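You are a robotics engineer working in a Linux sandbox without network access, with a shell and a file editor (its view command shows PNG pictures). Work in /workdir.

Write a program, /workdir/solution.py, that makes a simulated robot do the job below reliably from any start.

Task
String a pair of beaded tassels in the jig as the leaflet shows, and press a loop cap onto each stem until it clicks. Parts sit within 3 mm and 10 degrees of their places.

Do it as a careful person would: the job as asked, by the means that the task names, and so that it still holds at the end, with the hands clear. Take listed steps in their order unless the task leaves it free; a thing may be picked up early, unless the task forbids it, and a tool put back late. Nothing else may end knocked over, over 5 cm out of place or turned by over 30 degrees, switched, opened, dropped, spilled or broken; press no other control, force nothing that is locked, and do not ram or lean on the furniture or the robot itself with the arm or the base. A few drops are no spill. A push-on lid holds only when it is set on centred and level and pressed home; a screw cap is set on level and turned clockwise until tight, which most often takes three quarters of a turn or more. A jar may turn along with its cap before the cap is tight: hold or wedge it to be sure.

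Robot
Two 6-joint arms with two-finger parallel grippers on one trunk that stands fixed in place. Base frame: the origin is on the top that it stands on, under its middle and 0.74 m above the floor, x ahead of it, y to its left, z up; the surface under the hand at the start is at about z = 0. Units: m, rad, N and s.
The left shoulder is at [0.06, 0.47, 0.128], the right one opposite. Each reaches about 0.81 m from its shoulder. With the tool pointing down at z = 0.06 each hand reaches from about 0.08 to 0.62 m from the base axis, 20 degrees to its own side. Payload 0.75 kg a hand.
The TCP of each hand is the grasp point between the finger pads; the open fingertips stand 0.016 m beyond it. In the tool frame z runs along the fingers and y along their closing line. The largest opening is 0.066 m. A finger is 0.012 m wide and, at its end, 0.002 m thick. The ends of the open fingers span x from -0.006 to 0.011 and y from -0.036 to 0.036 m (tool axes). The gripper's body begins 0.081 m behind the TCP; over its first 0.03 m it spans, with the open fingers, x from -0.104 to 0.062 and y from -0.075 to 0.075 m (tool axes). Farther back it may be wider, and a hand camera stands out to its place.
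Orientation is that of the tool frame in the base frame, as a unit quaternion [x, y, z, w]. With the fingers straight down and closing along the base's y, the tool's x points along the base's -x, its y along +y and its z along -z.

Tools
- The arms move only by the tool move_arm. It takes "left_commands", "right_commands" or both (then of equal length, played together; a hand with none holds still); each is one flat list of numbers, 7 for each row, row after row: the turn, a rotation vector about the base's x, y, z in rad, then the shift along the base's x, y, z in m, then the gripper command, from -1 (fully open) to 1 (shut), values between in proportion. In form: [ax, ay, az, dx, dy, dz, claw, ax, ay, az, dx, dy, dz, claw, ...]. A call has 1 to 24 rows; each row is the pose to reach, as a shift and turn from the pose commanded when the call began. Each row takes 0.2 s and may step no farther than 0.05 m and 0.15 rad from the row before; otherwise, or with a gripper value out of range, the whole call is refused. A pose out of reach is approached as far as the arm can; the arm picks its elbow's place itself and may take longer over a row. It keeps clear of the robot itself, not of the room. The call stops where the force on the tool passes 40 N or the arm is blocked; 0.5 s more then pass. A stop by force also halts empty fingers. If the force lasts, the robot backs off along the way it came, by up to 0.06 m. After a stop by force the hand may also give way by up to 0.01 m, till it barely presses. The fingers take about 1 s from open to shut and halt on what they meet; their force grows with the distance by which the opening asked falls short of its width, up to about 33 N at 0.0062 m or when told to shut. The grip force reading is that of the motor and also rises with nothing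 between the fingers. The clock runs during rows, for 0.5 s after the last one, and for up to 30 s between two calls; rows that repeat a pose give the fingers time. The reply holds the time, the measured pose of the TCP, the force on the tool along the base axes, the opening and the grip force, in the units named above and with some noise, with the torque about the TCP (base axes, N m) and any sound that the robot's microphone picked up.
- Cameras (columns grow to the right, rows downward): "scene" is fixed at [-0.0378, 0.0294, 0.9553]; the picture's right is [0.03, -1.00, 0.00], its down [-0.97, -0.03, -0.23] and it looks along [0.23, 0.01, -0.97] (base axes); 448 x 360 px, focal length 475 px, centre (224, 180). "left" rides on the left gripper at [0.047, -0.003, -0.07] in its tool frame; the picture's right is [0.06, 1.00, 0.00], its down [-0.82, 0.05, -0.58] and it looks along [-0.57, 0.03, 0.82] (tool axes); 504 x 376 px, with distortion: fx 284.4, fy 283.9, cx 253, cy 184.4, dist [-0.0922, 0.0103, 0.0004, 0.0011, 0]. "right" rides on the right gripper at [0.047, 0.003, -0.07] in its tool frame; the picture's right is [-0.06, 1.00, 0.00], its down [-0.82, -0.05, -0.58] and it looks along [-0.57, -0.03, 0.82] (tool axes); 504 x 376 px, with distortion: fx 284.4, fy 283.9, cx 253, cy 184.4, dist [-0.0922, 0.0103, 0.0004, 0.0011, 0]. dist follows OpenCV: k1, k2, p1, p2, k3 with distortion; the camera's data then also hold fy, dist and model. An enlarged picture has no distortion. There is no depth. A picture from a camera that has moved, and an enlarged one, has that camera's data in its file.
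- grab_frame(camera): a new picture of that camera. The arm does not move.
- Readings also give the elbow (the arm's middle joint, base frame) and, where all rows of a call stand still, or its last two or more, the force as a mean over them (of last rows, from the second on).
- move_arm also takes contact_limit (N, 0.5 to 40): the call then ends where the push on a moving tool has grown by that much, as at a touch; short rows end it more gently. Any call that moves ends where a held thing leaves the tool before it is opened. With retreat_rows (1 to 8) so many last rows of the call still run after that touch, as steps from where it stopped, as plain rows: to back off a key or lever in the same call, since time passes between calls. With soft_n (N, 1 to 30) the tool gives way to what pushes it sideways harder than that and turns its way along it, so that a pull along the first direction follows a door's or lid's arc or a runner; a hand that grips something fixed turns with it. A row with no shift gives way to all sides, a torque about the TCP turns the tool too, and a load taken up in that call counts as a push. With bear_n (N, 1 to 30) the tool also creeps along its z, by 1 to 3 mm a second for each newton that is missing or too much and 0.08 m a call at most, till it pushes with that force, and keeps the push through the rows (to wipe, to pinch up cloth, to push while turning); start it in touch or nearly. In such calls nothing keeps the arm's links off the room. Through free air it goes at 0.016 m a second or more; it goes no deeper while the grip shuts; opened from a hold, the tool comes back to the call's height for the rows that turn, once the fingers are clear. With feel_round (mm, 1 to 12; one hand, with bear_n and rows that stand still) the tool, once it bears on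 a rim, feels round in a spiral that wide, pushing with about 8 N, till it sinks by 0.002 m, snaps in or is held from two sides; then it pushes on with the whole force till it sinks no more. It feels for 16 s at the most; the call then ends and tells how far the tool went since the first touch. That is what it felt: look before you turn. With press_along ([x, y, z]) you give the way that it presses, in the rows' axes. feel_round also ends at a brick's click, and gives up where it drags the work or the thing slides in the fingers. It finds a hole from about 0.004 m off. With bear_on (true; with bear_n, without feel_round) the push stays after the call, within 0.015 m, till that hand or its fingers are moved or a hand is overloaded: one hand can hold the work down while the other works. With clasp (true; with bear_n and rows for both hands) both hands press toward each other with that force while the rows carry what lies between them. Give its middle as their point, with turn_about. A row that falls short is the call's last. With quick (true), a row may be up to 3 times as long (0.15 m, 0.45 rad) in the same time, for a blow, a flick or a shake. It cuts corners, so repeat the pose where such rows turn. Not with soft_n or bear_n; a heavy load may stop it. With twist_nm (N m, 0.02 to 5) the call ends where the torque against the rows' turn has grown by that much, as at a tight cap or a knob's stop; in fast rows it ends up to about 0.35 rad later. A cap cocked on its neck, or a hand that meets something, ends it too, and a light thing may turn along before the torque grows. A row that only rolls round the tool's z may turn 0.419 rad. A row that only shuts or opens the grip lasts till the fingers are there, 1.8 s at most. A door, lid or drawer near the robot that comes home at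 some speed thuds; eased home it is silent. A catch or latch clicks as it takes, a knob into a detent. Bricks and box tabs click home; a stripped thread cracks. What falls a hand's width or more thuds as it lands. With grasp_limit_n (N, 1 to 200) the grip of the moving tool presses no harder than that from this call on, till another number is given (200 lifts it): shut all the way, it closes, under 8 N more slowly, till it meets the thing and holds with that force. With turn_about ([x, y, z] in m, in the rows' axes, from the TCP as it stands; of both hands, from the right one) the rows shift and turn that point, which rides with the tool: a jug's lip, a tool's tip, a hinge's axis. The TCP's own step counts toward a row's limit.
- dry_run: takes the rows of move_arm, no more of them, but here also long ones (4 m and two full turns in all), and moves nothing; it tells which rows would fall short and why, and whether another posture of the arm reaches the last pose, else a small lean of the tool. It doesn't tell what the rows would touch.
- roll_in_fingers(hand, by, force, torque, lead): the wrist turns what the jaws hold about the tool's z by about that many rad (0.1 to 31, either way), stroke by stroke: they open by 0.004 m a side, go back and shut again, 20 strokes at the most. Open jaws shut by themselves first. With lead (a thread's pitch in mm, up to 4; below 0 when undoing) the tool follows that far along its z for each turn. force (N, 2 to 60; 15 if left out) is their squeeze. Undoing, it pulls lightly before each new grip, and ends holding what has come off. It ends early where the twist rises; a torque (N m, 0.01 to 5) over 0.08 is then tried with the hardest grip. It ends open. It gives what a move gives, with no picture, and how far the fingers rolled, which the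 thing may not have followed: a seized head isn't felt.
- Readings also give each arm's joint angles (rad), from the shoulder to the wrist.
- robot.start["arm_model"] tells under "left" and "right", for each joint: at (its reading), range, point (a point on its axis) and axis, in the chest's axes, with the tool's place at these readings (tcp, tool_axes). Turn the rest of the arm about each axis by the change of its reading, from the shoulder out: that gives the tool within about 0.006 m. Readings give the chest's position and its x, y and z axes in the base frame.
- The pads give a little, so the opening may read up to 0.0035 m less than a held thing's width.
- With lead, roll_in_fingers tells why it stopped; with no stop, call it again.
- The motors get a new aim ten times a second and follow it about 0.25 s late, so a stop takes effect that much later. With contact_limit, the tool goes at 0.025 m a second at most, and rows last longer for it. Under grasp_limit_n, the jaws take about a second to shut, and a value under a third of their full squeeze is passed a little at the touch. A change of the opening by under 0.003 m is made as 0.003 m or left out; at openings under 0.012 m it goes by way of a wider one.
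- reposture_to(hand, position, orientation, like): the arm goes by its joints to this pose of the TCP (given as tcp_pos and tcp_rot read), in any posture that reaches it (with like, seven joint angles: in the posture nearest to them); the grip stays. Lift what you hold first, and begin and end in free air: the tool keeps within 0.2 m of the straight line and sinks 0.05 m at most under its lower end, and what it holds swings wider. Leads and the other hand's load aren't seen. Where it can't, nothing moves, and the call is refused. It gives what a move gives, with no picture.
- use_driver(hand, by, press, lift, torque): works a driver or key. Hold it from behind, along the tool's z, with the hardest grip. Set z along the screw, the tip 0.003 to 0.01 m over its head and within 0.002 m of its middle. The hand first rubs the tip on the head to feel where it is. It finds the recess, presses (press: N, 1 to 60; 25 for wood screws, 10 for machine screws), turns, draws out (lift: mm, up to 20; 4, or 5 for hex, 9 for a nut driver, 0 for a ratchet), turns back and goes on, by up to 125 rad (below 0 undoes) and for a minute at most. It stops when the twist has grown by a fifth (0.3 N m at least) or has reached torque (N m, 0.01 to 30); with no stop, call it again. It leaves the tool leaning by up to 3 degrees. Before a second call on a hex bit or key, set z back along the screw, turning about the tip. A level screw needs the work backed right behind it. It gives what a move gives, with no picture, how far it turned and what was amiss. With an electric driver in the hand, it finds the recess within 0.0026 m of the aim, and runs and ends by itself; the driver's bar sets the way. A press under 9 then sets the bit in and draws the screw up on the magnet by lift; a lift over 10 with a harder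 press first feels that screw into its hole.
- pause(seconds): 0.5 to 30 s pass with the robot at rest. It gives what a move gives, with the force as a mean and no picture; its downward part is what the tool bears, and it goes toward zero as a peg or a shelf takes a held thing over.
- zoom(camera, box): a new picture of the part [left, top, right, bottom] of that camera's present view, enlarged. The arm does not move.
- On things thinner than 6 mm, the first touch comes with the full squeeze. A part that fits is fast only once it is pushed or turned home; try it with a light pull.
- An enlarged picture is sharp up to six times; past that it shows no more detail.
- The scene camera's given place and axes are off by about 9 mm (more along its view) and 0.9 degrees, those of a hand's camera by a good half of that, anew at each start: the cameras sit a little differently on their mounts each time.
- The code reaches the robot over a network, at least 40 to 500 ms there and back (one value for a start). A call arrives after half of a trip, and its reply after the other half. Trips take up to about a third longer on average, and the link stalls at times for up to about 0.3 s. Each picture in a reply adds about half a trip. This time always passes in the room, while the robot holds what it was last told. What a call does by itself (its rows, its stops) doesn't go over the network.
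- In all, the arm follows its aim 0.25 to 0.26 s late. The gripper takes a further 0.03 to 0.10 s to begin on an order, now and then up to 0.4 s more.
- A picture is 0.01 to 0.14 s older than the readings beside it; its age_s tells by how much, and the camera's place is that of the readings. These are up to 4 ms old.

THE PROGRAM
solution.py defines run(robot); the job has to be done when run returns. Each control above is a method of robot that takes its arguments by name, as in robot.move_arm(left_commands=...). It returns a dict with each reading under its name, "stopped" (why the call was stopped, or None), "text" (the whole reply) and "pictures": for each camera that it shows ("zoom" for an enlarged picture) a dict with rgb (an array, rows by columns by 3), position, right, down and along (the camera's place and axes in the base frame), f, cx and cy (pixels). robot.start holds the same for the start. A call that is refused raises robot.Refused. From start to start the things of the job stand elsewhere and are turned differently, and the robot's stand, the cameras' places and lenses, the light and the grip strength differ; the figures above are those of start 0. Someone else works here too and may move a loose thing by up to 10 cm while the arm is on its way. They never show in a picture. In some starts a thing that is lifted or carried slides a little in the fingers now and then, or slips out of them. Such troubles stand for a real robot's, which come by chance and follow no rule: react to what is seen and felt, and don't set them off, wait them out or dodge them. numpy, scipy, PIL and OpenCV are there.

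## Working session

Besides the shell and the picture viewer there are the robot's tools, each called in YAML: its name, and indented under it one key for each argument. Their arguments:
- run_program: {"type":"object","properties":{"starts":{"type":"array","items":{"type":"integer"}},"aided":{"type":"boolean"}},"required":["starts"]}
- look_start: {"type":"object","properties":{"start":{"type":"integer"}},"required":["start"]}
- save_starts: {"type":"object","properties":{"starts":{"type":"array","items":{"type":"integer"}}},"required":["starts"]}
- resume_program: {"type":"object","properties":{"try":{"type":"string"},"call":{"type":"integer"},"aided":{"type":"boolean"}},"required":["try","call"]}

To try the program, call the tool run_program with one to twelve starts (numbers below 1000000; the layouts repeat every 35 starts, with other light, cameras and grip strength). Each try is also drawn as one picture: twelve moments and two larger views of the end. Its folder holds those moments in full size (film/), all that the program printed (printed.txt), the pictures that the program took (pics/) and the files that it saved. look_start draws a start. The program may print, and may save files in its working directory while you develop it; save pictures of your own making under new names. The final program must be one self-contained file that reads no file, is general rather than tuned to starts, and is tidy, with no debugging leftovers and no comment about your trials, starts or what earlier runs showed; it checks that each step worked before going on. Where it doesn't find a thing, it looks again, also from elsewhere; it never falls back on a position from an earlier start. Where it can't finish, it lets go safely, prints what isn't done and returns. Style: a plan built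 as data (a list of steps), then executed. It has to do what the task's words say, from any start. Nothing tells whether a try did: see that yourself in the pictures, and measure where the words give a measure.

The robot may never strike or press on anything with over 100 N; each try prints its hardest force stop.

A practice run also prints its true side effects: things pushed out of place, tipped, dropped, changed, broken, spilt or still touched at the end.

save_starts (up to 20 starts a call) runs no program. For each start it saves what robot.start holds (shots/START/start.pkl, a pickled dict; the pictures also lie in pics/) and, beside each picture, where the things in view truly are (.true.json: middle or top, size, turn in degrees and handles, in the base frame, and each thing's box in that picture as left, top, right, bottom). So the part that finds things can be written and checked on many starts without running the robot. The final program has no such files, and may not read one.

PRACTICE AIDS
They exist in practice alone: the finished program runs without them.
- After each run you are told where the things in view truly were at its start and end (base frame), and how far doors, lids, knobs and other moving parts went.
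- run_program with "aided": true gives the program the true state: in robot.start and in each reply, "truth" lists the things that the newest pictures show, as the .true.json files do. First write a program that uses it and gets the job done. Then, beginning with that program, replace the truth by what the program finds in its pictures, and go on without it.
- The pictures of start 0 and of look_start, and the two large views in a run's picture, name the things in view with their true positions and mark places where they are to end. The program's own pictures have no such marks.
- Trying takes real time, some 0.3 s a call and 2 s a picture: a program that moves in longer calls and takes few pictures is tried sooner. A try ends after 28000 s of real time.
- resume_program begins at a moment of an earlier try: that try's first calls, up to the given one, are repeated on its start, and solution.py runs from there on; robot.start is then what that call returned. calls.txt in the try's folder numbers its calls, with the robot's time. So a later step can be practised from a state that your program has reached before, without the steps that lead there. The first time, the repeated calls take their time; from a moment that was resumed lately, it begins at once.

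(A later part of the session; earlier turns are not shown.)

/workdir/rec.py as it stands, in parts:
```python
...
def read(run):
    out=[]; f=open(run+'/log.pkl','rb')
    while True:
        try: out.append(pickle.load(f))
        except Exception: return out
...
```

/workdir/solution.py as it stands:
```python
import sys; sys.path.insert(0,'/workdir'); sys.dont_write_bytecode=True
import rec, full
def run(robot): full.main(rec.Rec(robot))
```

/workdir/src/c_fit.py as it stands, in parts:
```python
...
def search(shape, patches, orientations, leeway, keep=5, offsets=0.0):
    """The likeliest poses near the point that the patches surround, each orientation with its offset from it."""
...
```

View /workdir/tmp/m.png

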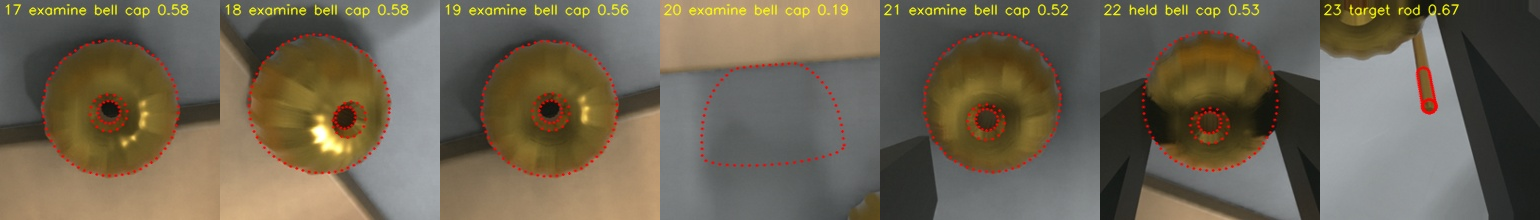

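```bash
cd /workdir && cat > t_touch.py <<'P'
import rec,glob,sys,re,numpy as np
np.set_printoptions(precision=1,suppress=True)
rows=[]
for d in sorted(sum((glob.glob(f'runs/{a}*') for a in sys.argv[1:]),[])):
    L=rec.read(d); T=open(d+'/dev.txt').read().splitlines()
    for j,l in enumerate(T):
        if '] grasp miss' in l:
            i=int(l[1:].split()[0]); n,k,r=L[i]; h='left' if 'left_commands' in k else 'right'
            miss=np.array(re.search(r'miss \[(.*?)\]',l)[1].split(),float); r2=L[i+1][2]
            rows.append((r[h+'_contact_force'][2],d[9:],i,T[j-1].split('] ')[1][5:14],miss,r[h+'_contact_force'],r2[h+'_contact_force'],(np.subtract(r2[h+'_tcp_pos'],r[h+'_tcp_pos'])*1e3),round(r2[h+'_opening']*1e3,1),r[h+'_tcp_pos'][2]))
print(np.percentile([r[0] for r in rows],[0,10,25,50,75,90,95]))
for r in sorted(rows,key=lambda r:-r[0])[:16]: print(*r)
P
python3 t_touch.py 018 019 021
```

```text
[-7.1 -3.9 -0.3  3.2  4.5  5.3  5.7]
16.5 start66 103 bell cap  [-0.3  0.2  1.2] [-7.4, -9.4, 16.5] [-2.8, -3.0, 2.5] [-0.2  1.2 -2.6] 0.0 0.024
9.0 start3 104 bell cap  [ 0.3 -0.2  0.7] [-0.3, 1.1, 9.0] [-2.3, -5.5, 11.7] [-0.2 -0.8 -0.2] 23.4 0.0261
7.5 start61 523 loop cap  [ 1.1 -0.6  1. ] [2.1, -4.3, 7.5] [1.4, -3.6, 4.7] [0.7 0.6 0. ] 12.3 0.0198
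6.8 start60 384 stone spa [-0.2 -1.2  0.6] [-1.0, -6.0, 6.8] [-0.6, -2.7, 5.1] [ 0.1  1.1 -1.1] 17.5 0.0208
6.7 start3 322 stone spa [ 0.8 -0.   0.6] [-6.1, -5.2, 6.7] [-6.6, -5.3, 2.9] [ 1.4  0.3 -1.3] 16.8 0.0226
6.0 start6 366 pearl [24 [-0.5 -0.3 -0. ] [1.0, -1.0, 6.0] [2.3, -1.9, 6.6] [ 0.5 -0.4 -0.3] 15.4 0.0281
6.0 start62 248 stone spa [-0.3  0.2 -0.2] [0.9, -1.2, 6.0] [0.7, 0.3, 4.3] [-0.8 -0.1 -0.3] 16.8 0.0169
5.9 start58 436 pearl [17 [-0.5  0.2 -0.8] [0.4, -2.1, 5.9] [-1.6, 0.8, 3.9] [-0.2  0.3 -0.5] 15.5 0.0287
5.9 start66 367 stone spa [-0.4  0.6 -0.6] [3.7, 5.6, 5.9] [0.8, 2.5, 4.2] [-1.3  0.6 -0.4] 16.9 0.0158
5.8 start58 408 stone spa [-0.6  1.1 -0.2] [0.3, -0.5, 5.8] [-0.8, -0.5, 4.4] [ 0.   0.2 -0.1] 16.9 0.0185
5.8 start61 45 tassel [3 [ 1.   0.7 -0.1] [0.4, -1.8, 5.8] [-0.8, 0.7, 4.2] [-0.1 -0.2 -1.3] 1.3 0.1352
5.7 start60 266 drum bead [-0.1  0.4  0.3] [1.1, -2.2, 5.7] [2.0, -3.5, 7.1] [-0.2  0.3 -1. ] 18.7 0.0294
5.6 start1 102 bell cap  [-0.7 -0.3 -0.5] [1.3, 0.6, 5.6] [1.2, 1.0, 1.5] [ 0.5  0.1 -0.3] 23.5 0.017
5.6 start3 372 pearl [ 8 [-0.2 -0.5  0.7] [-0.5, -1.3, 5.6] [-1.3, 3.4, 3.8] [ 0.5  0.2 -0.5] 15.5 0.0182
5.6 start50 102 bell cap  [-0.7 -0.8  0.3] [1.4, 0.6, 5.6] [3.6, 1.5, 8.3] [ 0.  -0.4 -0.6] 23.5 0.028
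5.5 start66 182 bell cap  [ 0.1  0.1 -0.5] [1.2, -0.5, 5.5] [0.2, -1.0, 6.6] [-0.2  0.1 -0.3] 23.4 0.0252
```

```bash
cd /workdir && ls && wc -l src/*.py && cat mk.sh && cat ed.py
```

```text
__pycache__
an.py
an2.py
an3.py
calls.py
dev.py
devlog.py
ed.py
exp1.py
exp2.py
exp3.py
exp4.py
exp5.py
exp7.py
full.py
kin.py
load.py
mk.sh
mk_near.py
mont.py
near.py
old
opt_survey.py
pics
plot_lay.py
rec.py
rep.py
res.py
runs
seg.sh
sfm.py
shots
show.sh
solution.py
src
start0
sv.py
t_bell.py
t_big.py
t_cal.py
t_col.py
t_det.py
t_err.py
t_fing.py
t_fit.py
t_fr.py
t_fr2.py
t_grip.py
t_ht.py
t_k.py
t_mc.py
t_moved.py
t_near.py
t_ov.py
t_plan.py
t_rep.py
t_rod.py
t_scene.py
t_shape.py
t_shots.py
t_st.py
t_tas.py
t_tip.py
t_touch.py
t_x.py
tab.py
tmp
viz.py
vw.py
   75 src/a_base.py
  168 src/b_kin.py
  130 src/c_cal.py
  173 src/c_fit.py
   99 src/c_things.py
  163 src/c_u_scene.py
  162 src/d_arm.py
   94 src/e_room.py
  230 src/e_stock.py
  169 src/f_grasp.py
  147 src/g_look.py
  192 src/h_skills.py
   78 src/i_cap.py
   93 src/j_job.py
 1973 total
cat > /workdir/solution.py <<F
import sys; sys.path.insert(0,'/workdir'); sys.dont_write_bytecode=True
import rec, $1
def run(robot): $1.main(rec.Rec(robot))
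F
def sub(p,a,b):
    p='/workdir/src/'+p; s=open(p).read(); assert s.count(a)==1,(p,s.count(a),a); open(p,'w').write(s.replace(a,b))
def between(p,a,b,new):
    p='/workdir/src/'+p; s=open(p).read(); i=s.index(a); j=s.index(b,i+1) if b else len(s); open(p,'w').write(s[:i]+new+s[j:])
```

```bash
cd /workdir && cat src/a_base.py src/b_kin.py src/d_arm.py
```

```text
"""Strings a pair of beaded tassels in the jig and presses a loop cap onto each stem."""
import contextlib
import copy
import itertools
from collections import namedtuple

import cv2
import numpy as np
from scipy import ndimage
from scipy.sparse.csgraph import dijkstra
from scipy.spatial.transform import Rotation

MM = 0.001
DEG = np.pi / 180
X, Y, UP = np.eye(3)
HANDS = ("left", "right")


class Trouble(Exception):
    """A step did not go as it should."""


# ---------------------------------------------------------------- geometry

def norm(v):
    return np.sqrt(np.sum(np.square(v), axis=-1))


def unit(v):
    return np.asarray(v) / np.maximum(norm(v), 1e-12)[..., None]


def turn(vector):
    """Rotation matrix of a rotation vector, or a stack of them."""
    vector = np.asarray(vector, float)
    return Rotation.from_rotvec(vector.reshape(-1, 3)).as_matrix().reshape(vector.shape + (3,))


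def turn_of(matrix):
    """Rotation vector of a rotation matrix."""
    return Rotation.from_matrix(matrix).as_rotvec()


def about(axis, angle):
    """Rotation matrices about the base's x (0), y (1) or z (2)."""
    i, j = (axis + 1) % 3, (axis + 2) % 3
    matrix = np.zeros(np.shape(angle) + (3, 3))
    matrix[..., axis, axis] = 1
    matrix[..., i, i] = matrix[..., j, j] = np.cos(angle)
    matrix[..., j, i] = np.sin(angle)
    matrix[..., i, j] = -matrix[..., j, i]
    return matrix


def swing(start, end):
    """The least rotation that takes one direction to another."""
    return turn(unit(np.cross(start, end) + 1e-9 * X) * angle_between(start, end)[..., None])


def angle_between(a, b):
    return np.arccos(np.clip(np.sum(unit(a) * unit(b), axis=-1), -1, 1))


def heading(angle):
    return np.stack([np.cos(angle), np.sin(angle), np.zeros_like(angle)], -1)


def tool_axes(yaw, pitch=0.0, roll=0.0):
    """Fingers down, camera on the side away from yaw; a positive pitch lifts the camera's side."""
    return about(2, yaw) @ about(1, pitch) @ about(0, roll) @ np.diag([-1.0, 1, -1])


def grid(*ranges):
    """Every combination of the values, one a row."""
    return np.stack(np.meshgrid(*ranges, indexing="ij"), -1).reshape(-1, len(ranges))


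# ---------------------------------------------------------------- arm model

JOINTS = [0, 1, 3, 4, 5, 6]
# Errors of an arm's readings: joint zeros, base turn and shift, camera turn and shift.
ERROR_SPREAD = np.repeat([0.01, 0.04, 0.008, 0.005, 0.007, 0.004], 3)
Chain = namedtuple("Chain", "tcp tool elbow wrist axes")


class Kinematics:
    """One arm: where its motors say it is, and where that truly is."""

    def __init__(self, start, hand):
        model = start["arm_model"][hand]
        points = np.array(model["point"])[JOINTS] + start["chest position"]
        tcp = np.add(model["tcp"], start["chest position"])
        tool = Rotation.from_matrix(np.array(model["tool_axes"]).T).as_matrix()
        self.limits = np.array(model["range"])[JOINTS]
        self.shoulder = points[1]
        forward, bone = unit(np.cross(model["axis"][1], UP)), points[2] - points[1]
        self.upper_arm = np.array([bone @ forward, 0, bone[2]]) @ about(1, model["at"][1])
        self.forearm, self.hand = norm(points[4] - points[2]), norm(tcp - points[4])
        position, axes = camera_pose(start["pictures"][hand])
        self.mount = (position - tcp) @ tool, tool.T @ axes
        self.errors = np.zeros(len(ERROR_SPREAD))

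    def read_chain(self, q):
        """The arm as its motors tell it, for one posture or a stack of them."""
        links = [about(2, -q[..., 0])]
        for i, (axis, sense) in enumerate([(1, 1), (1, 1), (2, -1), (1, 1), (2, -1)], 1):
            links.append(links[-1] @ about(axis, sense * q[..., i]))
        elbow = self.shoulder + links[1] @ self.upper_arm
        wrist = elbow + links[2][..., 2] * self.forearm
        axes = [-links[0][..., 2], links[1][..., 1], links[2][..., 1],
                -links[3][..., 2], links[4][..., 1], -links[5][..., 2]]
        return Chain(wrist + links[5][..., 2] * self.hand, links[5], elbow, wrist, np.stack(axes, -2))

    def read_posture(self, tcp, tool):
        """Inverse of read_chain, with the elbow up; out of reach, the arm is stretched."""
        x, y, z = np.moveaxis(tcp - tool[..., 2] * self.hand - self.shoulder, -1, 0)
        out, upper = np.hypot(x, y), norm(self.upper_arm)
        crook = np.arctan2(self.upper_arm[0], self.upper_arm[2])
        cosine = (out ** 2 + z ** 2 - upper ** 2 - self.forearm ** 2) / (2 * upper * self.forearm)
        bend = np.arccos(np.clip(cosine, -1, 1))
        rise = np.arctan2(out, z) - np.arctan2(self.forearm * np.sin(bend), upper + self.forearm * np.cos(bend))
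        m = about(1, -rise - bend) @ about(2, -np.arctan2(y, x)) @ tool
        return np.stack([-np.arctan2(y, x), rise - crook, bend + crook,
                         -np.arctan2(m[..., 1, 2], m[..., 0, 2]), np.arccos(np.clip(m[..., 2, 2], -1, 1)),
                         -np.arctan2(m[..., 2, 1], -m[..., 2, 0])], -1)

    def base(self):
        lean = turn(self.errors[6:9])
        return lean, self.shoulder + self.errors[9:12] - lean @ self.shoulder

    def chain(self, q):
        """The arm as it truly is."""
        (lean, shift), read = self.base(), self.read_chain(q + self.errors[:6])
        tcp, elbow, wrist = (point @ lean.T + shift for point in (read.tcp, read.elbow, read.wrist))
        return Chain(tcp, lean @ read.tool, elbow, wrist, read.axes @ lean.T)

    def posture(self, tcp, tool):
        """Joint readings that truly put the tool at a pose."""
        lean, shift = self.base()
        return self.read_posture((tcp - shift) @ lean, lean.T @ tool) - self.errors[:6]

    def carry(self, rotation, shift):
        """Expresses the arm in another frame."""
        lean = rotation @ self.base()[0]
        self.errors[9:12] = rotation @ (self.shoulder + self.errors[9:12]) + shift - self.shoulder
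        self.errors[6:9] = turn_of(lean)

    def camera_in_tool(self):
        return self.mount[0] + self.errors[15:18], turn(self.errors[12:15]) @ self.mount[1]

    def camera_twists(self, q):
        """Turn and shift of the camera for a unit of each error."""
        chain, none, each = self.chain(q), np.zeros((3, 3)), np.eye(3)
        position = chain.tcp + chain.tool @ self.camera_in_tool()[0]
        pivots = np.array([self.shoulder] * 2 + [chain.elbow] + [chain.wrist] * 3)
        return np.vstack([np.c_[chain.axes, np.cross(chain.axes, position - pivots)],
                          np.c_[each, np.cross(each, position - self.shoulder)], np.c_[none, each],
                          np.c_[chain.tool.T, none], np.c_[none, chain.tool.T]])


# ---------------------------------------------------------------- pictures

# Corners of a finger in the tool's axes, y counted outward from half the opening; the tip first.
FINGER = np.array([(8.7, 0, 15.3), (-1, 0, 16), (8.7, 1.7, 15.3), (-1, 1.7, 16), (-29, 6, -50), (22, 5, -40),
                   (-26, 26, -42), (19, 23, -32), (30, 6, -50), (30, 28, -50), (-29, 28, -55)]) * MM


def finger_points(corners, side, opening):
    return (corners + Y * opening / 2) * [1, side, 1]


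def camera_pose(picture):
    axes = np.c_[picture["right"], picture["down"], picture["along"]]
    return np.array(picture["position"], float), Rotation.from_matrix(axes).as_matrix()


def sample(image, pixels):
    """Bilinear values at rows of pixels; zero outside."""
    return cv2.remap(image, pixels.astype(np.float32), None, cv2.INTER_LINEAR)


class View:
    """A picture of a hand's camera, free of distortion, with the camera's true pose."""

    def __init__(self, picture, kinematics, opening):
        self.kinematics, self.opening = kinematics, opening
        self.rgb, self.f = np.ascontiguousarray(picture["rgb"]), float(picture["f"])
        self.centre = np.array([picture["cx"], picture["cy"]]) - 0.5
        if picture.get("dist") is not None:
            lens = self.lens()
            lens[1, 1] = picture.get("fy", self.f)
            maps = cv2.initUndistortRectifyMap(lens, np.array(picture["dist"], float), None, self.lens(),
                                               self.rgb.shape[1::-1], cv2.CV_32FC1)
            self.rgb = cv2.remap(self.rgb, *maps, cv2.INTER_CUBIC, borderMode=cv2.BORDER_REPLICATE)
        position, axes = camera_pose(picture)
        tool = axes @ kinematics.mount[1].T
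        self.q = kinematics.read_posture(position - tool @ kinematics.mount[0], tool)
        self.place()

    def place(self):
        self.tcp, self.tool = self.kinematics.chain(self.q)[:2]
        position, axes = self.kinematics.camera_in_tool()
        self.position, self.axes = self.tcp + self.tool @ position, self.tool @ axes

    def in_tool(self):
        """The same view with the tool's axes as its frame."""
        view = copy.copy(self)
        view.tcp, view.tool = np.zeros(3), np.eye(3)
        view.position, view.axes = self.kinematics.camera_in_tool()
        return view

    def lens(self):
        return np.array([[self.f, 0, self.centre[0]], [0, self.f, self.centre[1]], [0, 0, 1]])

    def depth(self, points):
        return (points - self.position) @ self.axes[:, 2]

    def pixels(self, points):
        local = (points - self.position) @ self.axes
        return self.centre + self.f * local[..., :2] / np.maximum(local[..., 2:], MM)

    def rays(self, pixels):
        flat = (np.asarray(pixels, float) - self.centre) / self.f
        return unit(np.concatenate([flat, np.ones_like(flat[..., :1])], -1) @ self.axes.T)

    def shift_rates(self, points):
        """Pixels that each point moves for a unit of shift along x, y and z."""
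        local = (points - self.position) @ self.axes
        rates = self.axes.T[:2] - local[:, :2, None] / local[:, 2:, None] * self.axes[:, 2]
        return rates * self.f / local[:, 2:, None]

    def free(self, margin):
        """1 where no finger hides the picture."""
        mask = np.ones(self.rgb.shape[:2], np.uint8)
        for side in (-1, 1):
            corners = self.pixels(self.tcp + finger_points(FINGER, side, self.opening) @ self.tool.T)
            hull = cv2.convexHull(np.round(corners).astype(np.int32))
            cv2.fillConvexPoly(mask, hull, 0)
            cv2.polylines(mask, [hull], True, 0, 1 + int(2 * margin * self.f / 0.09))
        return mask

    def shows(self, points, margin=2 * MM):
        return sample(self.free(margin), self.pixels(np.reshape(points, (1, -1, 3))))[0] > 0


# ---------------------------------------------------------------- arm control

WIDEST = 66 * MM
# How far each joint's aim has to lead before friction lets it follow.
FRICTION = np.array([2.5, 12, 6.5, 1.5, 3, 3]) / 1000
STIFFNESS = np.array([43, 265, 227, 10.4, 37, 10.4])
MOST_SAG = 0.08


class Arm:
    """Moves one arm by its joints and takes its camera's pictures."""

    def __init__(self, robot, hand):
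        self.robot, self.hand = robot, hand
        self.side = 1 if hand == "left" else -1
        self.kinematics, self.clicks, self.snags = Kinematics(robot.start, hand), [], []
        self.read(robot.start)
        self.camera = View(robot.start["pictures"][hand], self.kinematics, self.opening)
        self.grey = table_colour(self.camera.rgb[self.camera.free(3 * MM) > 0][::37].astype(float))
        self.distortion = robot.start["pictures"][hand]["dist"][0]
        self.aim, self.sag, self.slack = self.q.copy(), np.zeros(6), np.zeros(6)
        self.jaws, self.load = WIDEST, None

    def read(self, reply):
        """Takes in the readings, and notes where the hand is if a click was heard."""
        tool = Rotation.from_quat(reply[f"{self.hand}_tcp_rot"]).as_matrix()
        self.q = self.kinematics.read_posture(np.array(reply[f"{self.hand}_tcp_pos"]), tool)
        self.opening = reply[f"{self.hand}_opening"]
        if any(sound in str(reply.get("heard")) for sound in ("snap", "click")):
            self.clicks.append(self.pose().position)

    def pose(self):
        return Pose(*self.kinematics.chain(self.q)[:2])

    def spheres(self):
        """Spheres, in the tool's axes, that cover the hand and what it holds."""
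        if self.load:
            return np.vstack([hand_spheres(self.opening), load_spheres(*self.load)])
        return hand_spheres(max(self.jaws, self.opening))

    def lead(self):
        return self.sag + FRICTION * self.slack

    def rows(self, route, pace=1.0):
        """Aims, row by row, that take the arm through the route's postures despite sag and friction."""
        posts, paces = [self.aim], []
        for here, goal in zip([self.q, *route], route):
            self.slack += (np.sign(goal - here) - self.slack) * np.minimum(np.abs(goal - here) / 0.002, 1)
            posts += [here + self.lead(), goal + self.lead()]
            paces += [1.0, pace]
        posts = np.array(posts)
        tcp, tool = self.kinematics.read_chain(np.linspace(posts[:-1], posts[1:], 7))[:2]
        shift, twist = norm(np.diff(tcp, axis=0)), norm(np.diff(tool, axis=0).reshape(6, -1, 9)) / np.sqrt(2)
        cost = np.max([shift.max(0) / 0.0078, twist.max(0) / 0.0235, np.abs(np.diff(posts, axis=0)).max(1) / 0.22], 0)
        cost = np.r_[0, np.cumsum(cost / paces + 1e-6)]
        count = int(np.ceil(cost[-1] + 0.5))
        marks = cost[-1] * np.minimum(np.arange(1, count + 2) / (count - 0.5), 1)
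        return list(np.array([np.interp(marks, cost, joint) for joint in posts.T]).T)

    def commands(self, rows):
        start, chain = self.kinematics.read_chain(self.aim), self.kinematics.read_chain(np.array(rows))
        claw = np.full(len(rows), np.clip(1 - 2 * self.jaws / WIDEST, -1, 1))
        return np.c_[turn_of(chain.tool @ start.tool.T), chain.tcp - start.tcp, claw].ravel().tolist()

    def line(self, goal):
        """Postures along the straight way from the present pose to another."""
        here = self.pose()
        shift, twist = goal.position - here.position, turn_of(goal.axes @ here.axes.T)
        count = 1 + int(max(norm(shift) / 0.012, norm(twist) / 0.1))
        shares = np.arange(1, count + 1)[:, None] / count
        return list(self.kinematics.posture(here.position + shares * shift, turn(shares * twist) @ here.axes))

    def follow(self, route, pace=1.0):
        """Goes through free air."""
        follow_together({self: route}, pace)

    def lift(self, height, pace=0.5):
        self.follow(self.line(shifted(self.pose(), UP * height)), pace)

    def glide(self, goal, pace):
        """Goes straight to a pose, perhaps in touch with something; returns why it was halted, or None."""
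        return play({self: self.rows(self.line(goal), pace)})

    def settle(self, goal, point, tolerance, pace=0.25, tries=5):
        """Goes straight to a pose and mends it till a point of the tool is near enough to its place."""
        for _ in range(tries):
            self.follow(self.line(goal), pace)
            if norm(self.miss(goal, point) / tolerance) < 1:
                break

    def miss(self, goal, point):
        here = self.pose()
        return here.position - goal.position + (here.axes - goal.axes) @ point

    def push(self, goal, point, force):
        """Bears with a force on something that holds a point of the tool at its place in a pose."""
        q = self.kinematics.posture(*goal)
        chain = self.kinematics.chain(q)
        pivots = np.array([self.kinematics.shoulder] * 2 + [chain.elbow] + [chain.wrist] * 3)
        give = np.cross(chain.axes, goal.position + goal.axes @ point - pivots) @ force / STIFFNESS
        aim = q + self.sag + give + FRICTION * np.tanh(give / 0.004)
        return play({self: list(np.linspace(self.aim, aim, 3)[1:])})

    def set_jaws(self, width, **options):
        self.jaws = width
        play({self: [self.aim]}, **options)

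    def sight(self, q):
        """The view that the camera would have in a posture."""
        view = copy.copy(self.camera)
        view.q, view.opening = q, self.opening
        view.place()
        return view

    def look(self):
        return View(self.robot.grab_frame(camera=self.hand)["pictures"][self.hand], self.kinematics, self.opening)

    def zoom(self, point, radius):
        """An enlarged view of a point's surroundings."""
        view, size = self.sight(self.q), np.array(self.camera.rgb.shape[1::-1])
        off = np.clip(view.pixels(point), 0, size) - view.centre
        middle = view.centre + off * (1 + self.distortion * np.sum(np.square(off / view.f)))
        span = size * np.clip(2 * radius * view.f / max(view.depth(point), MM) / size[1], 1 / 6, 0.9)
        corner = np.clip(middle - span / 2, 0, size - span)
        reply = self.robot.zoom(camera=self.hand, box=[int(v) for v in (*corner, *(corner + span))])
        return View(reply["pictures"]["zoom"], self.kinematics, self.opening)


def play(rows, **options):
    """Plays rows of aims on one arm or both; returns why they were halted, or None."""
    count = max(map(len, rows.values()))
    rows = {arm: own + [own[-1]] * (count - len(own)) for arm, own in rows.items()}
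    for first in range(0, count, 24):
        batch = {arm: own[first:first + 24] for arm, own in rows.items()}
        lists = {f"{arm.hand}_commands": arm.commands(own) for arm, own in batch.items()}
        robot = next(iter(rows)).robot
        try:
            reply = robot.move_arm(**lists, **options)
        except robot.Refused as refusal:
            raise Trouble(f"a move was refused: {refusal}") from refusal
        halt = reply["stopped"] or next((line for line in reply["text"].splitlines() if "out of reach" in line), None)
        for arm, own in batch.items():
            arm.read(reply)
            arm.aim = arm.q + arm.lead() if halt else own[-1]
        if halt:
            return halt
    return None


def follow_together(routes, pace=1.0):
    """Takes one arm or both through free air, and learns their sag from where they come to rest."""
    halt = play({arm: arm.rows(route, pace) for arm, route in routes.items()})
    for arm, route in routes.items():
        if halt:
            arm.snags.append(arm.q)
        sag = arm.sag + (0.6 if len(route) == 1 and pace < 0.5 else 1) * (arm.aim - arm.q - arm.lead())
        arm.sag = np.clip(sag, -MOST_SAG, MOST_SAG)
        arm.aim = arm.aim + arm.sag - sag
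    if halt:
        raise Trouble(f"a move was halted ({halt})")
```

```bash
cd /workdir && cat src/e_room.py src/e_stock.py
```

```text
# ---------------------------------------------------------------- keeping clear

def finger_spheres():
    rows = []
    for back in (1, 5, 11, 19, 30, 46, 66, 82):
        radius = min(0.75 + 0.21 * back, 14)
        rows += [(x, radius, 15.8 - back, radius + 0.08 * back)
                 for x in np.linspace(-1 - 0.41 * back + radius, 8.7 + 0.3 * back - radius, 3)]
    return np.array(rows) * MM


# Spheres (x, y, z, radius) that cover the hand in the tool's axes, each with a margin.
FINGER_SPHERES = finger_spheres()
BODY_SPHERES = np.array([(x, y, -90, 22) for x in (-10, 10) for y in (-62, -32, 0, 32, 62)]
                        + [(53, 0, -86, 24), (36, 0, -104, 28), (-70, 0, -118, 34), (-102, 0, -118, 36)]
                        + [(0, 0, z, 52) for z in (-130, -165, -200)]) * MM
# Upright cylinders (x, y, radius, top): the robot's mast and the arms' feet.
ROBOT_COLUMNS = [(0.01, 0, 0.06, 1.0), (0.06, 0.47, 0.092, 0.2), (0.06, -0.47, 0.092, 0.2),
                 (0.06, 0.47, 0.11, 0.025), (0.06, -0.47, 0.11, 0.025)]
CLUTTER_HEIGHT = 40 * MM


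def hand_spheres(opening):
    fingers = [(FINGER_SPHERES + [0, opening / 2, 0, 0]) * [1, side, 1, 1] for side in (-1, 1)]
    return np.vstack([*fingers, BODY_SPHERES])


class Obstacles:
    """What an arm has to keep clear of at one moment."""

    def __init__(self, room, arm, columns):
        self.room, self.kinematics, self.snags = room, arm.kinematics, arm.snags
        self.boxes, self.columns = room.boxes(), np.array(columns, np.float32)

    def distance(self, points):
        x, y, z = np.moveaxis(points.astype(np.float32)[..., None], -2, 0)
        aside = np.hypot(x - self.columns[:, 0], y - self.columns[:, 1]) - self.columns[:, 2]
        above = z - self.columns[:, 3]
        least = (np.hypot(np.maximum(aside, 0), np.maximum(above, 0)) + np.minimum(np.maximum(aside, above), 0)).min(-1)
        clutter = np.hypot(self.room.overview.at(self.room.clutter, points), np.maximum(z[..., 0] - CLUTTER_HEIGHT, 0))
        return np.min([least, clutter, z[..., 0]] + [box_distance(box, points) for box in self.boxes], 0)

    def clearance(self, q, spheres):
        """For each posture, the least gap round the hand's spheres and the forearm; none near a snag."""
        chain = self.kinematics.chain(q)
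        hand = chain.tcp[:, None] + spheres[:, :3] @ chain.tool.transpose(0, 2, 1)
        forearm = np.linspace(chain.wrist, chain.elbow, 6, axis=1)[:, 1:]
        gaps = self.distance(np.concatenate([hand, forearm], 1)) - np.r_[spheres[:, 3], [0.055] * 5]
        return np.min([gaps.min(1)] + [0.06 * (norm(q - snag) - 0.3) for snag in self.snags], 0)

    def strain(self, q):
        """A cost that grows near the ends of the joints' useful ranges, and is endless beyond them."""
        lowest = np.maximum(self.kinematics.limits[:, 0] + 0.08, [-2, -9, 0.5, -9, 0.25, -9])
        spare = np.minimum(q - lowest, np.minimum(self.kinematics.limits[:, 1] - 0.06, [2, 9, 9, 9, 9, 9]) - q)
        return np.where(spare.min(-1) > 0, np.sum((0.12 / (np.abs(spare) + 0.04)) ** 2, -1), np.inf)

    def route(self, start, goal, spheres, margin=12 * MM):
        """Postures by which to reach a goal: the shortest clear way through some raised postures."""
        ends, chance = self.kinematics.chain(np.array([start, goal])), np.random.default_rng(0)
        posts = [np.array([start, goal])]
        for rise in (0.025, 0.06, 0.11, 0.18):
            between = start + np.linspace(0, 1, 5)[:, None] * (goal - start)
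            for strayed in (between, *between + chance.normal(size=(4, 5, 6)) * [0.2, 0.2, 0.2, 0.3, 0.3, 0.4]):
                chain = self.kinematics.chain(strayed)
                posts.append(self.kinematics.posture(chain.tcp + UP * rise, chain.tool))
        posts = np.vstack(posts)
        gaps = self.clearance(posts, spheres)

        def is_clear(q, gap):
            away = norm(self.kinematics.chain(q).tcp[:, None] - ends.tcp)
            return gap > np.minimum(margin, (gaps[:2] - MM + margin * away / 0.12).min(1))

        posts = posts[(np.arange(len(posts)) < 2) | np.isfinite(self.strain(posts)) & is_clear(posts, gaps)]
        tcp = self.kinematics.chain(posts).tcp
        lengths = np.hypot(norm(tcp[:, None] - tcp), 0.25 * norm(posts[:, None] - posts)) + 0.01
        checked = set()
        while True:
            before, path = dijkstra(lengths, indices=1, return_predecessors=True)[1], [0]
            while path[-1] > 1 or len(path) == 1:
                path.append(before[path[-1]])
            if path[-1] < 0:
                if margin > 4 * MM:
                    return self.route(start, goal, spheres, margin / 2)
                raise Trouble("there is no clear way")
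            for a, b in set(zip(path, path[1:])) - checked:
                q = np.linspace(posts[a], posts[b], 2 + int(lengths[a, b] / 0.008))
                checked.add((a, b))
                if not is_clear(q, self.clearance(q, spheres)).all():
                    lengths[a, b] = lengths[b, a] = np.inf
                    break
            else:
                return list(posts[path[1:]])


# ---------------------------------------------------------------- the room and its parts

# Poses of the left hand (x, y, z, yaw, pitch, roll) that the right hand mirrors.
READY, PARKED = (0.25, 0.22, 0.26, 0, 0, 0), (0.28, 0.48, 0.27, -30, 10, 0)
SURVEY = [(0.23, 0.14, 0.24, 70, 35, 5), (0.22, 0.36, 0.24, 60, 35, -25), (0.14, 0.22, 0.24, 20, 30, 0),
          (0.14, 0.16, 0.23, -20, -15, -10), (0.33, 0.18, 0.24, -40, -5, -5), (0.22, 0.25, 0.23, -50, -35, 0),
          (0.19, 0.36, 0.24, -60, 5, 0), (0.31, 0.35, 0.24, -80, 25, 10), (0.33, 0.22, 0.24, -100, 30, 20),
          (0.25, 0.38, 0.24, -130, 35, 0), (0.23, 0.15, 0.24, -170, 35, 10), (0.24, 0.24, 0.24, -190, 30, 0)]
SURVEY_VARIANTS = [(0, 0, 0, 0, 0, 0), (0, 0.02, 0.015, 12, 0, 0), (0, 0.01, 0.03, -10, 5, 0)]


def mirrored(arm, place):
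    x, y, z, yaw, pitch, roll = place
    return Pose(np.array([x, y * arm.side, z]), tool_axes(yaw * arm.side * DEG, pitch * DEG, roll * arm.side * DEG))


def survey(arms, variant):
    """Views of the whole table from both hands, which stay above all that stands on it."""
    def go(place):
        follow_together({arm: [arm.kinematics.posture(*mirrored(arm, place))] for arm in arms})

    views = []
    go(READY)
    for place in SURVEY:
        go(np.add(place, SURVEY_VARIANTS[variant % len(SURVEY_VARIANTS)]))
        views += [arm.look() for arm in arms]
    go(READY)
    go(PARKED)
    return views


def fit_part(kind, guesses, patches, **options):
    """The best fit from some guesses; for a loop cap, with the turn of its loop."""
    if kind.shape is not CAP:
        return best_fit(kind.shape, guesses, patches, **options)
    looped = []
    for body in (fit(CAP, guess, patches, **options) for guess in guesses):
        around = [patch(view, body.position, LOOPED_CAP.extent + 3 * MM, view.held) for view in patches]
        looped += search(LOOPED_CAP, around, body.axes @ about(2, np.arange(0, 180, 12) * DEG), [0, 0, 0], 1)
    return best_fit(LOOPED_CAP, looped, patches, **options)


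def fit_resting(kind, views, ground, count, reach=7 * MM):
    """A kind's best pose near a point of the ground: upright, or with its axis in one of count directions."""
    others, play, options = directions(count, 0 if kind.two_ended else -1), 15 * DEG, {}
    if kind.shape is TASSEL:
        others, play = about(2, np.arange(0, 360, 6) * DEG) @ about(1, 91 * DEG), 3 * DEG
        options = {"widths": (3, 2, 1.5, 1, 0.7, 0.5, 0.4)}
    patches, fits = [patch(view, ground + UP * kind.foot, kind.span + reach + 3 * MM) for view in views], []
    for orientations, depth, play in ((np.eye(3)[None], 0, 2 * DEG), (others, 3 * MM * (len(views) > 1), play)):
        heights = -(orientations[:, 2] @ kind.shape.points.T).min(1) - kind.foot
        guesses = search(kind.shape, patches, orientations, [reach, reach, depth], 2 + count // 100, np.outer(heights, UP))
        if kind.shape is CAP and orientations is others:
            guesses += [Pose(guess.position, guess.axes @ about(0, np.pi)) for guess in guesses[:2]]
        fits.append(fit_part(kind, guesses, patches, leeway=([4 * MM, 4 * MM, 1.5 * MM], play), **options))
    return fits[1] if fits[1].evidence > fits[0].evidence + 3 * len(views) else fits[0]


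class Part:
    """Something loose: the kinds that it may be, each with its best pose, and the close views of it."""

    def __init__(self, fits, surety):
        self.surety, self.views, self.known, self.failures = surety, [], False, 0
        self.weigh(fits)

    def weigh(self, fits):
        self.fits = fits
        self.assume(max(fits, key=lambda kind: fits[kind].evidence))

    def assume(self, kind):
        self.kind, self.pose = kind, Pose(*self.fits[kind][:2])

    def doubt(self, kind):
        """A cost for taking it to be of a kind."""
        if kind not in self.fits:
            return np.inf
        behind = max(found.score for found in self.fits.values()) - self.fits[kind].score
        return 12 * behind - 4 * np.log(self.surety) + 2 * self.failures

    def columns(self):
        """Upright cylinders (x, y, radius, top) that hold it."""
        if self.kind.shape is TASSEL:
            along, radii = np.array([[-19, 0, 20, *range(40, 134, 10)], [14, 13, 13] + [5] * 10]) * MM
            x, y, z = (self.pose.position + along[:, None] * self.pose.axes[:, 2]).T
            return list(zip(x, y, radii, z + radii))
        points, (x, y, z) = self.kind.shape.points @ self.pose.axes.T, self.pose.position
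        columns = [(x, y, norm(points[:, :2]).max(), z + points[:, 2].max())]
        if self.kind.shape is CAP:
            x, y, z = self.pose.position + self.pose.axes[:, 2] * LOOP_HEIGHT
            columns.append((x, y, 5 * MM, z + 5 * MM))
        return columns


HOVER = 3 * MM


class Stem:
    """A socket of the jig and what is strung in it."""

    def __init__(self, arm, socket):
        self.arm, self.strung = arm, []
        self.place(socket)

    def place(self, socket):
        self.socket, self.tip = socket, socket + UP * (TASSEL_LENGTH - SOCKET_DEPTH)

    def bare(self):
        """The length of stem above the last part."""
        return TASSEL_LENGTH - sum(kind.rise for kind in self.strung)

    def top(self):
        """Where the last part's origin rests."""
        kind = self.strung[-1]
        return self.tip + UP * (kind.foot - (CAP_DEPTH if kind.shape is CAP else self.bare() + kind.rise))

    def stations(self, kind, gap=6 * MM):
        """Where the next part's origin is just before it goes on, and where it is let go."""
        if kind.shape is TASSEL:
            return [self.socket + UP * (kind.foot + HOVER + 2 * MM), self.socket + UP * (kind.foot - SOCKET_DEPTH + MM)]
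        depth = CAP_DEPTH if kind.shape is CAP else min(self.bare() - gap, 45 * MM)
        return [self.tip + UP * (kind.foot + HOVER), self.tip + UP * (kind.foot - depth)]

    def columns(self):
        x, y, z = self.tip
        columns = [(x, y, 3 * MM, z)] if self.strung else []
        for kind, top in zip(self.strung, z - TASSEL_LENGTH + np.cumsum([kind.rise for kind in self.strung])):
            columns.append((x, y, kind.shape.radius, top + (26 * MM if kind.shape is CAP else 0)))
        return columns


class Room:
    """The table and what is on it."""

    def __init__(self, arms, views, features):
        self.arms, self.parts, self.blanks, self.surveys, self.fruitless = arms, [], [], 0, 0
        self.overview = Overview(views, 14 * MM, 1.5 * MM)
        self.jig, self.leaflet = find_jig(views), find_leaflet(features, self.overview)
        rough = Overview(views, BOARD_SIZE[2], 3 * MM).wooden_blocks(BOARD_SIZE, False)[:2]
        self.boards = [board for board in (fit_block(BOARD, pose, views) for pose in rough) if board.score > 0.25]
        self.clutter = find_clutter(self.overview, self.boxes())
        pins = grid([-1, 0, 1], [-1, 0, 1], [0]) * PIN_PITCH
        self.fixtures = ROBOT_COLUMNS + [(x, y, 2.5 * MM, PIN_TOP) for board in self.boards
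                                         for x, y, _ in board.position + pins @ board.axes.T]
        sockets = min([self.sockets(), self.sockets()[::-1]],
                      key=lambda pair: sum(norm(pair - [arm.kinematics.shoulder for arm in arms]) ** 4))
        self.stems = [Stem(arm, socket) for arm, socket in zip(arms, sockets)]
        self.find_parts(views)
        self.fixtures += [(*part.pose.position[:2], 19 * MM, PIN_TOP + MM) for part in self.parts
                          if part.kind.shape is TASSEL]

    def update(self, views):
        """Takes in a new survey."""
        self.fruitless += 1
        with contextlib.suppress(Trouble):
            self.jig = find_jig(views)
        for stem in self.stems:
            socket = min(self.sockets(), key=lambda socket: norm(socket - stem.socket))
            if norm(socket - stem.socket) > 4 * MM:
                stem.place(socket)
        self.find_parts(views)

    def sockets(self):
        return self.jig.position * [1, 1, 0] + UP * JIG_SIZE[2] + np.outer([1, -1], self.lengthwise()) * SOCKET_OFFSET

    def has_clicked(self, stem):
        return any(norm(place - stem.tip) < 45 * MM for arm in self.arms for place in arm.clicks)

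    def lengthwise(self):
        return unit(self.jig.axes[:, 0] * [1, 1, 0])

    def boxes(self):
        return [self.leaflet, solid(self.jig, JIG_SIZE), *(solid(board, BOARD_SIZE) for board in self.boards)]

    def obstacles(self, arm, without=()):
        """All but some parts or stems, with the other arm parked."""
        things = [thing for thing in self.parts + self.stems if thing not in without]
        parked = (PARKED[0], -arm.side * PARKED[1], 0.11, 0.6)
        return Obstacles(self, arm, [*self.fixtures, parked, *(column for thing in things for column in thing.columns())])

    def ground(self, point):
        """The point of the table, a board or the jig under another; at an edge, one between their heights."""
        around = point * [1, 1, 0] + 6 * MM * heading(np.arange(6))
        tops = [(box_distance(box, around) < 0) * (box.position[2] + box.half[2]) for box in self.boxes()[1:]]
        return np.r_[point[:2], np.max(tops, 0).mean()]

    def sightings(self, views):
        """Rows of a colour, a point where something small of that colour shows, and how clearly."""
        for z, on_jig in ((11 * MM, False), (JIG_SIZE[2] + 8 * MM, True)):
            overview = Overview(views, z, 1.2 * MM)
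            cells = overview.ground
            area = (box_distance(self.boxes()[1], cells * [1, 1, 0]) < 0) == on_jig
            area &= (cells[..., 0] > 0) & (np.abs(cells[..., 1]) < 0.52)
            area &= (self.overview.at(self.clutter, cells) > 9 * MM) & (box_distance(self.leaflet, cells) > -4 * MM)
            for x, y, radius in [column[:3] for column in ROBOT_COLUMNS] + [(*s[:2], 22 * MM) for s in self.sockets()]:
                area &= norm(cells[..., :2] - [x, y]) > radius
            maps = {colour: cv2.GaussianBlur(np.float32(mask), (0, 0), 4) * 1.8
                    for colour, mask in colour_masks(overview.tint).items()}
            maps["plain"] = overview.glints() / 2
            for colour, image in maps.items():
                for cell in map(tuple, overview.peaks(image, 0.5, 14 * MM)):
                    if area[cell]:
                        yield colour, cells[cell], min(image[cell], 1)

    def find_parts(self, views):
        parts, self.parts, self.stale = [], [], False
        self.surveys += 1
        for colour, point, clearness in self.sightings(views):
            near = best_views(views, point + 12 * MM * heading(np.arange(6)), 4)
            if near:
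                fits = {kind: fit_resting(kind, near, self.ground(point), 40)
                        for kind in KINDS.values() if kind.colour == colour}
                score = max(found.score for found in fits.values())
                parts.append(Part(fits, clearness * np.clip(score / 0.4, 0.1, 1)))
                parts[-1].failures = 3 * sum(norm((point - blank)[:2]) < 8 * MM for blank in self.blanks)
        for part in sorted(parts, key=lambda part: -part.surety):
            if part.surety > 0.3 and all(norm((part.pose.position - other.pose.position)[:2]) > 11 * MM
                                         for other in self.parts):
                self.parts.append(part)
        DEV('stock', self)  # dev

    def likeliest(self, kind, arm):
        """The part that is best taken for a kind by an arm, or None."""
        def cost(part):
            place = part.pose.position
            astray = min(box_distance(box, place) for box in self.boxes()[1:])
            return part.doubt(kind) + (astray / 0.08) ** 2 - 2 * np.tanh(place[1] * arm.side / 0.1) - part.known

        return min((part for part in self.parts if cost(part) < 16), key=cost, default=None)
```

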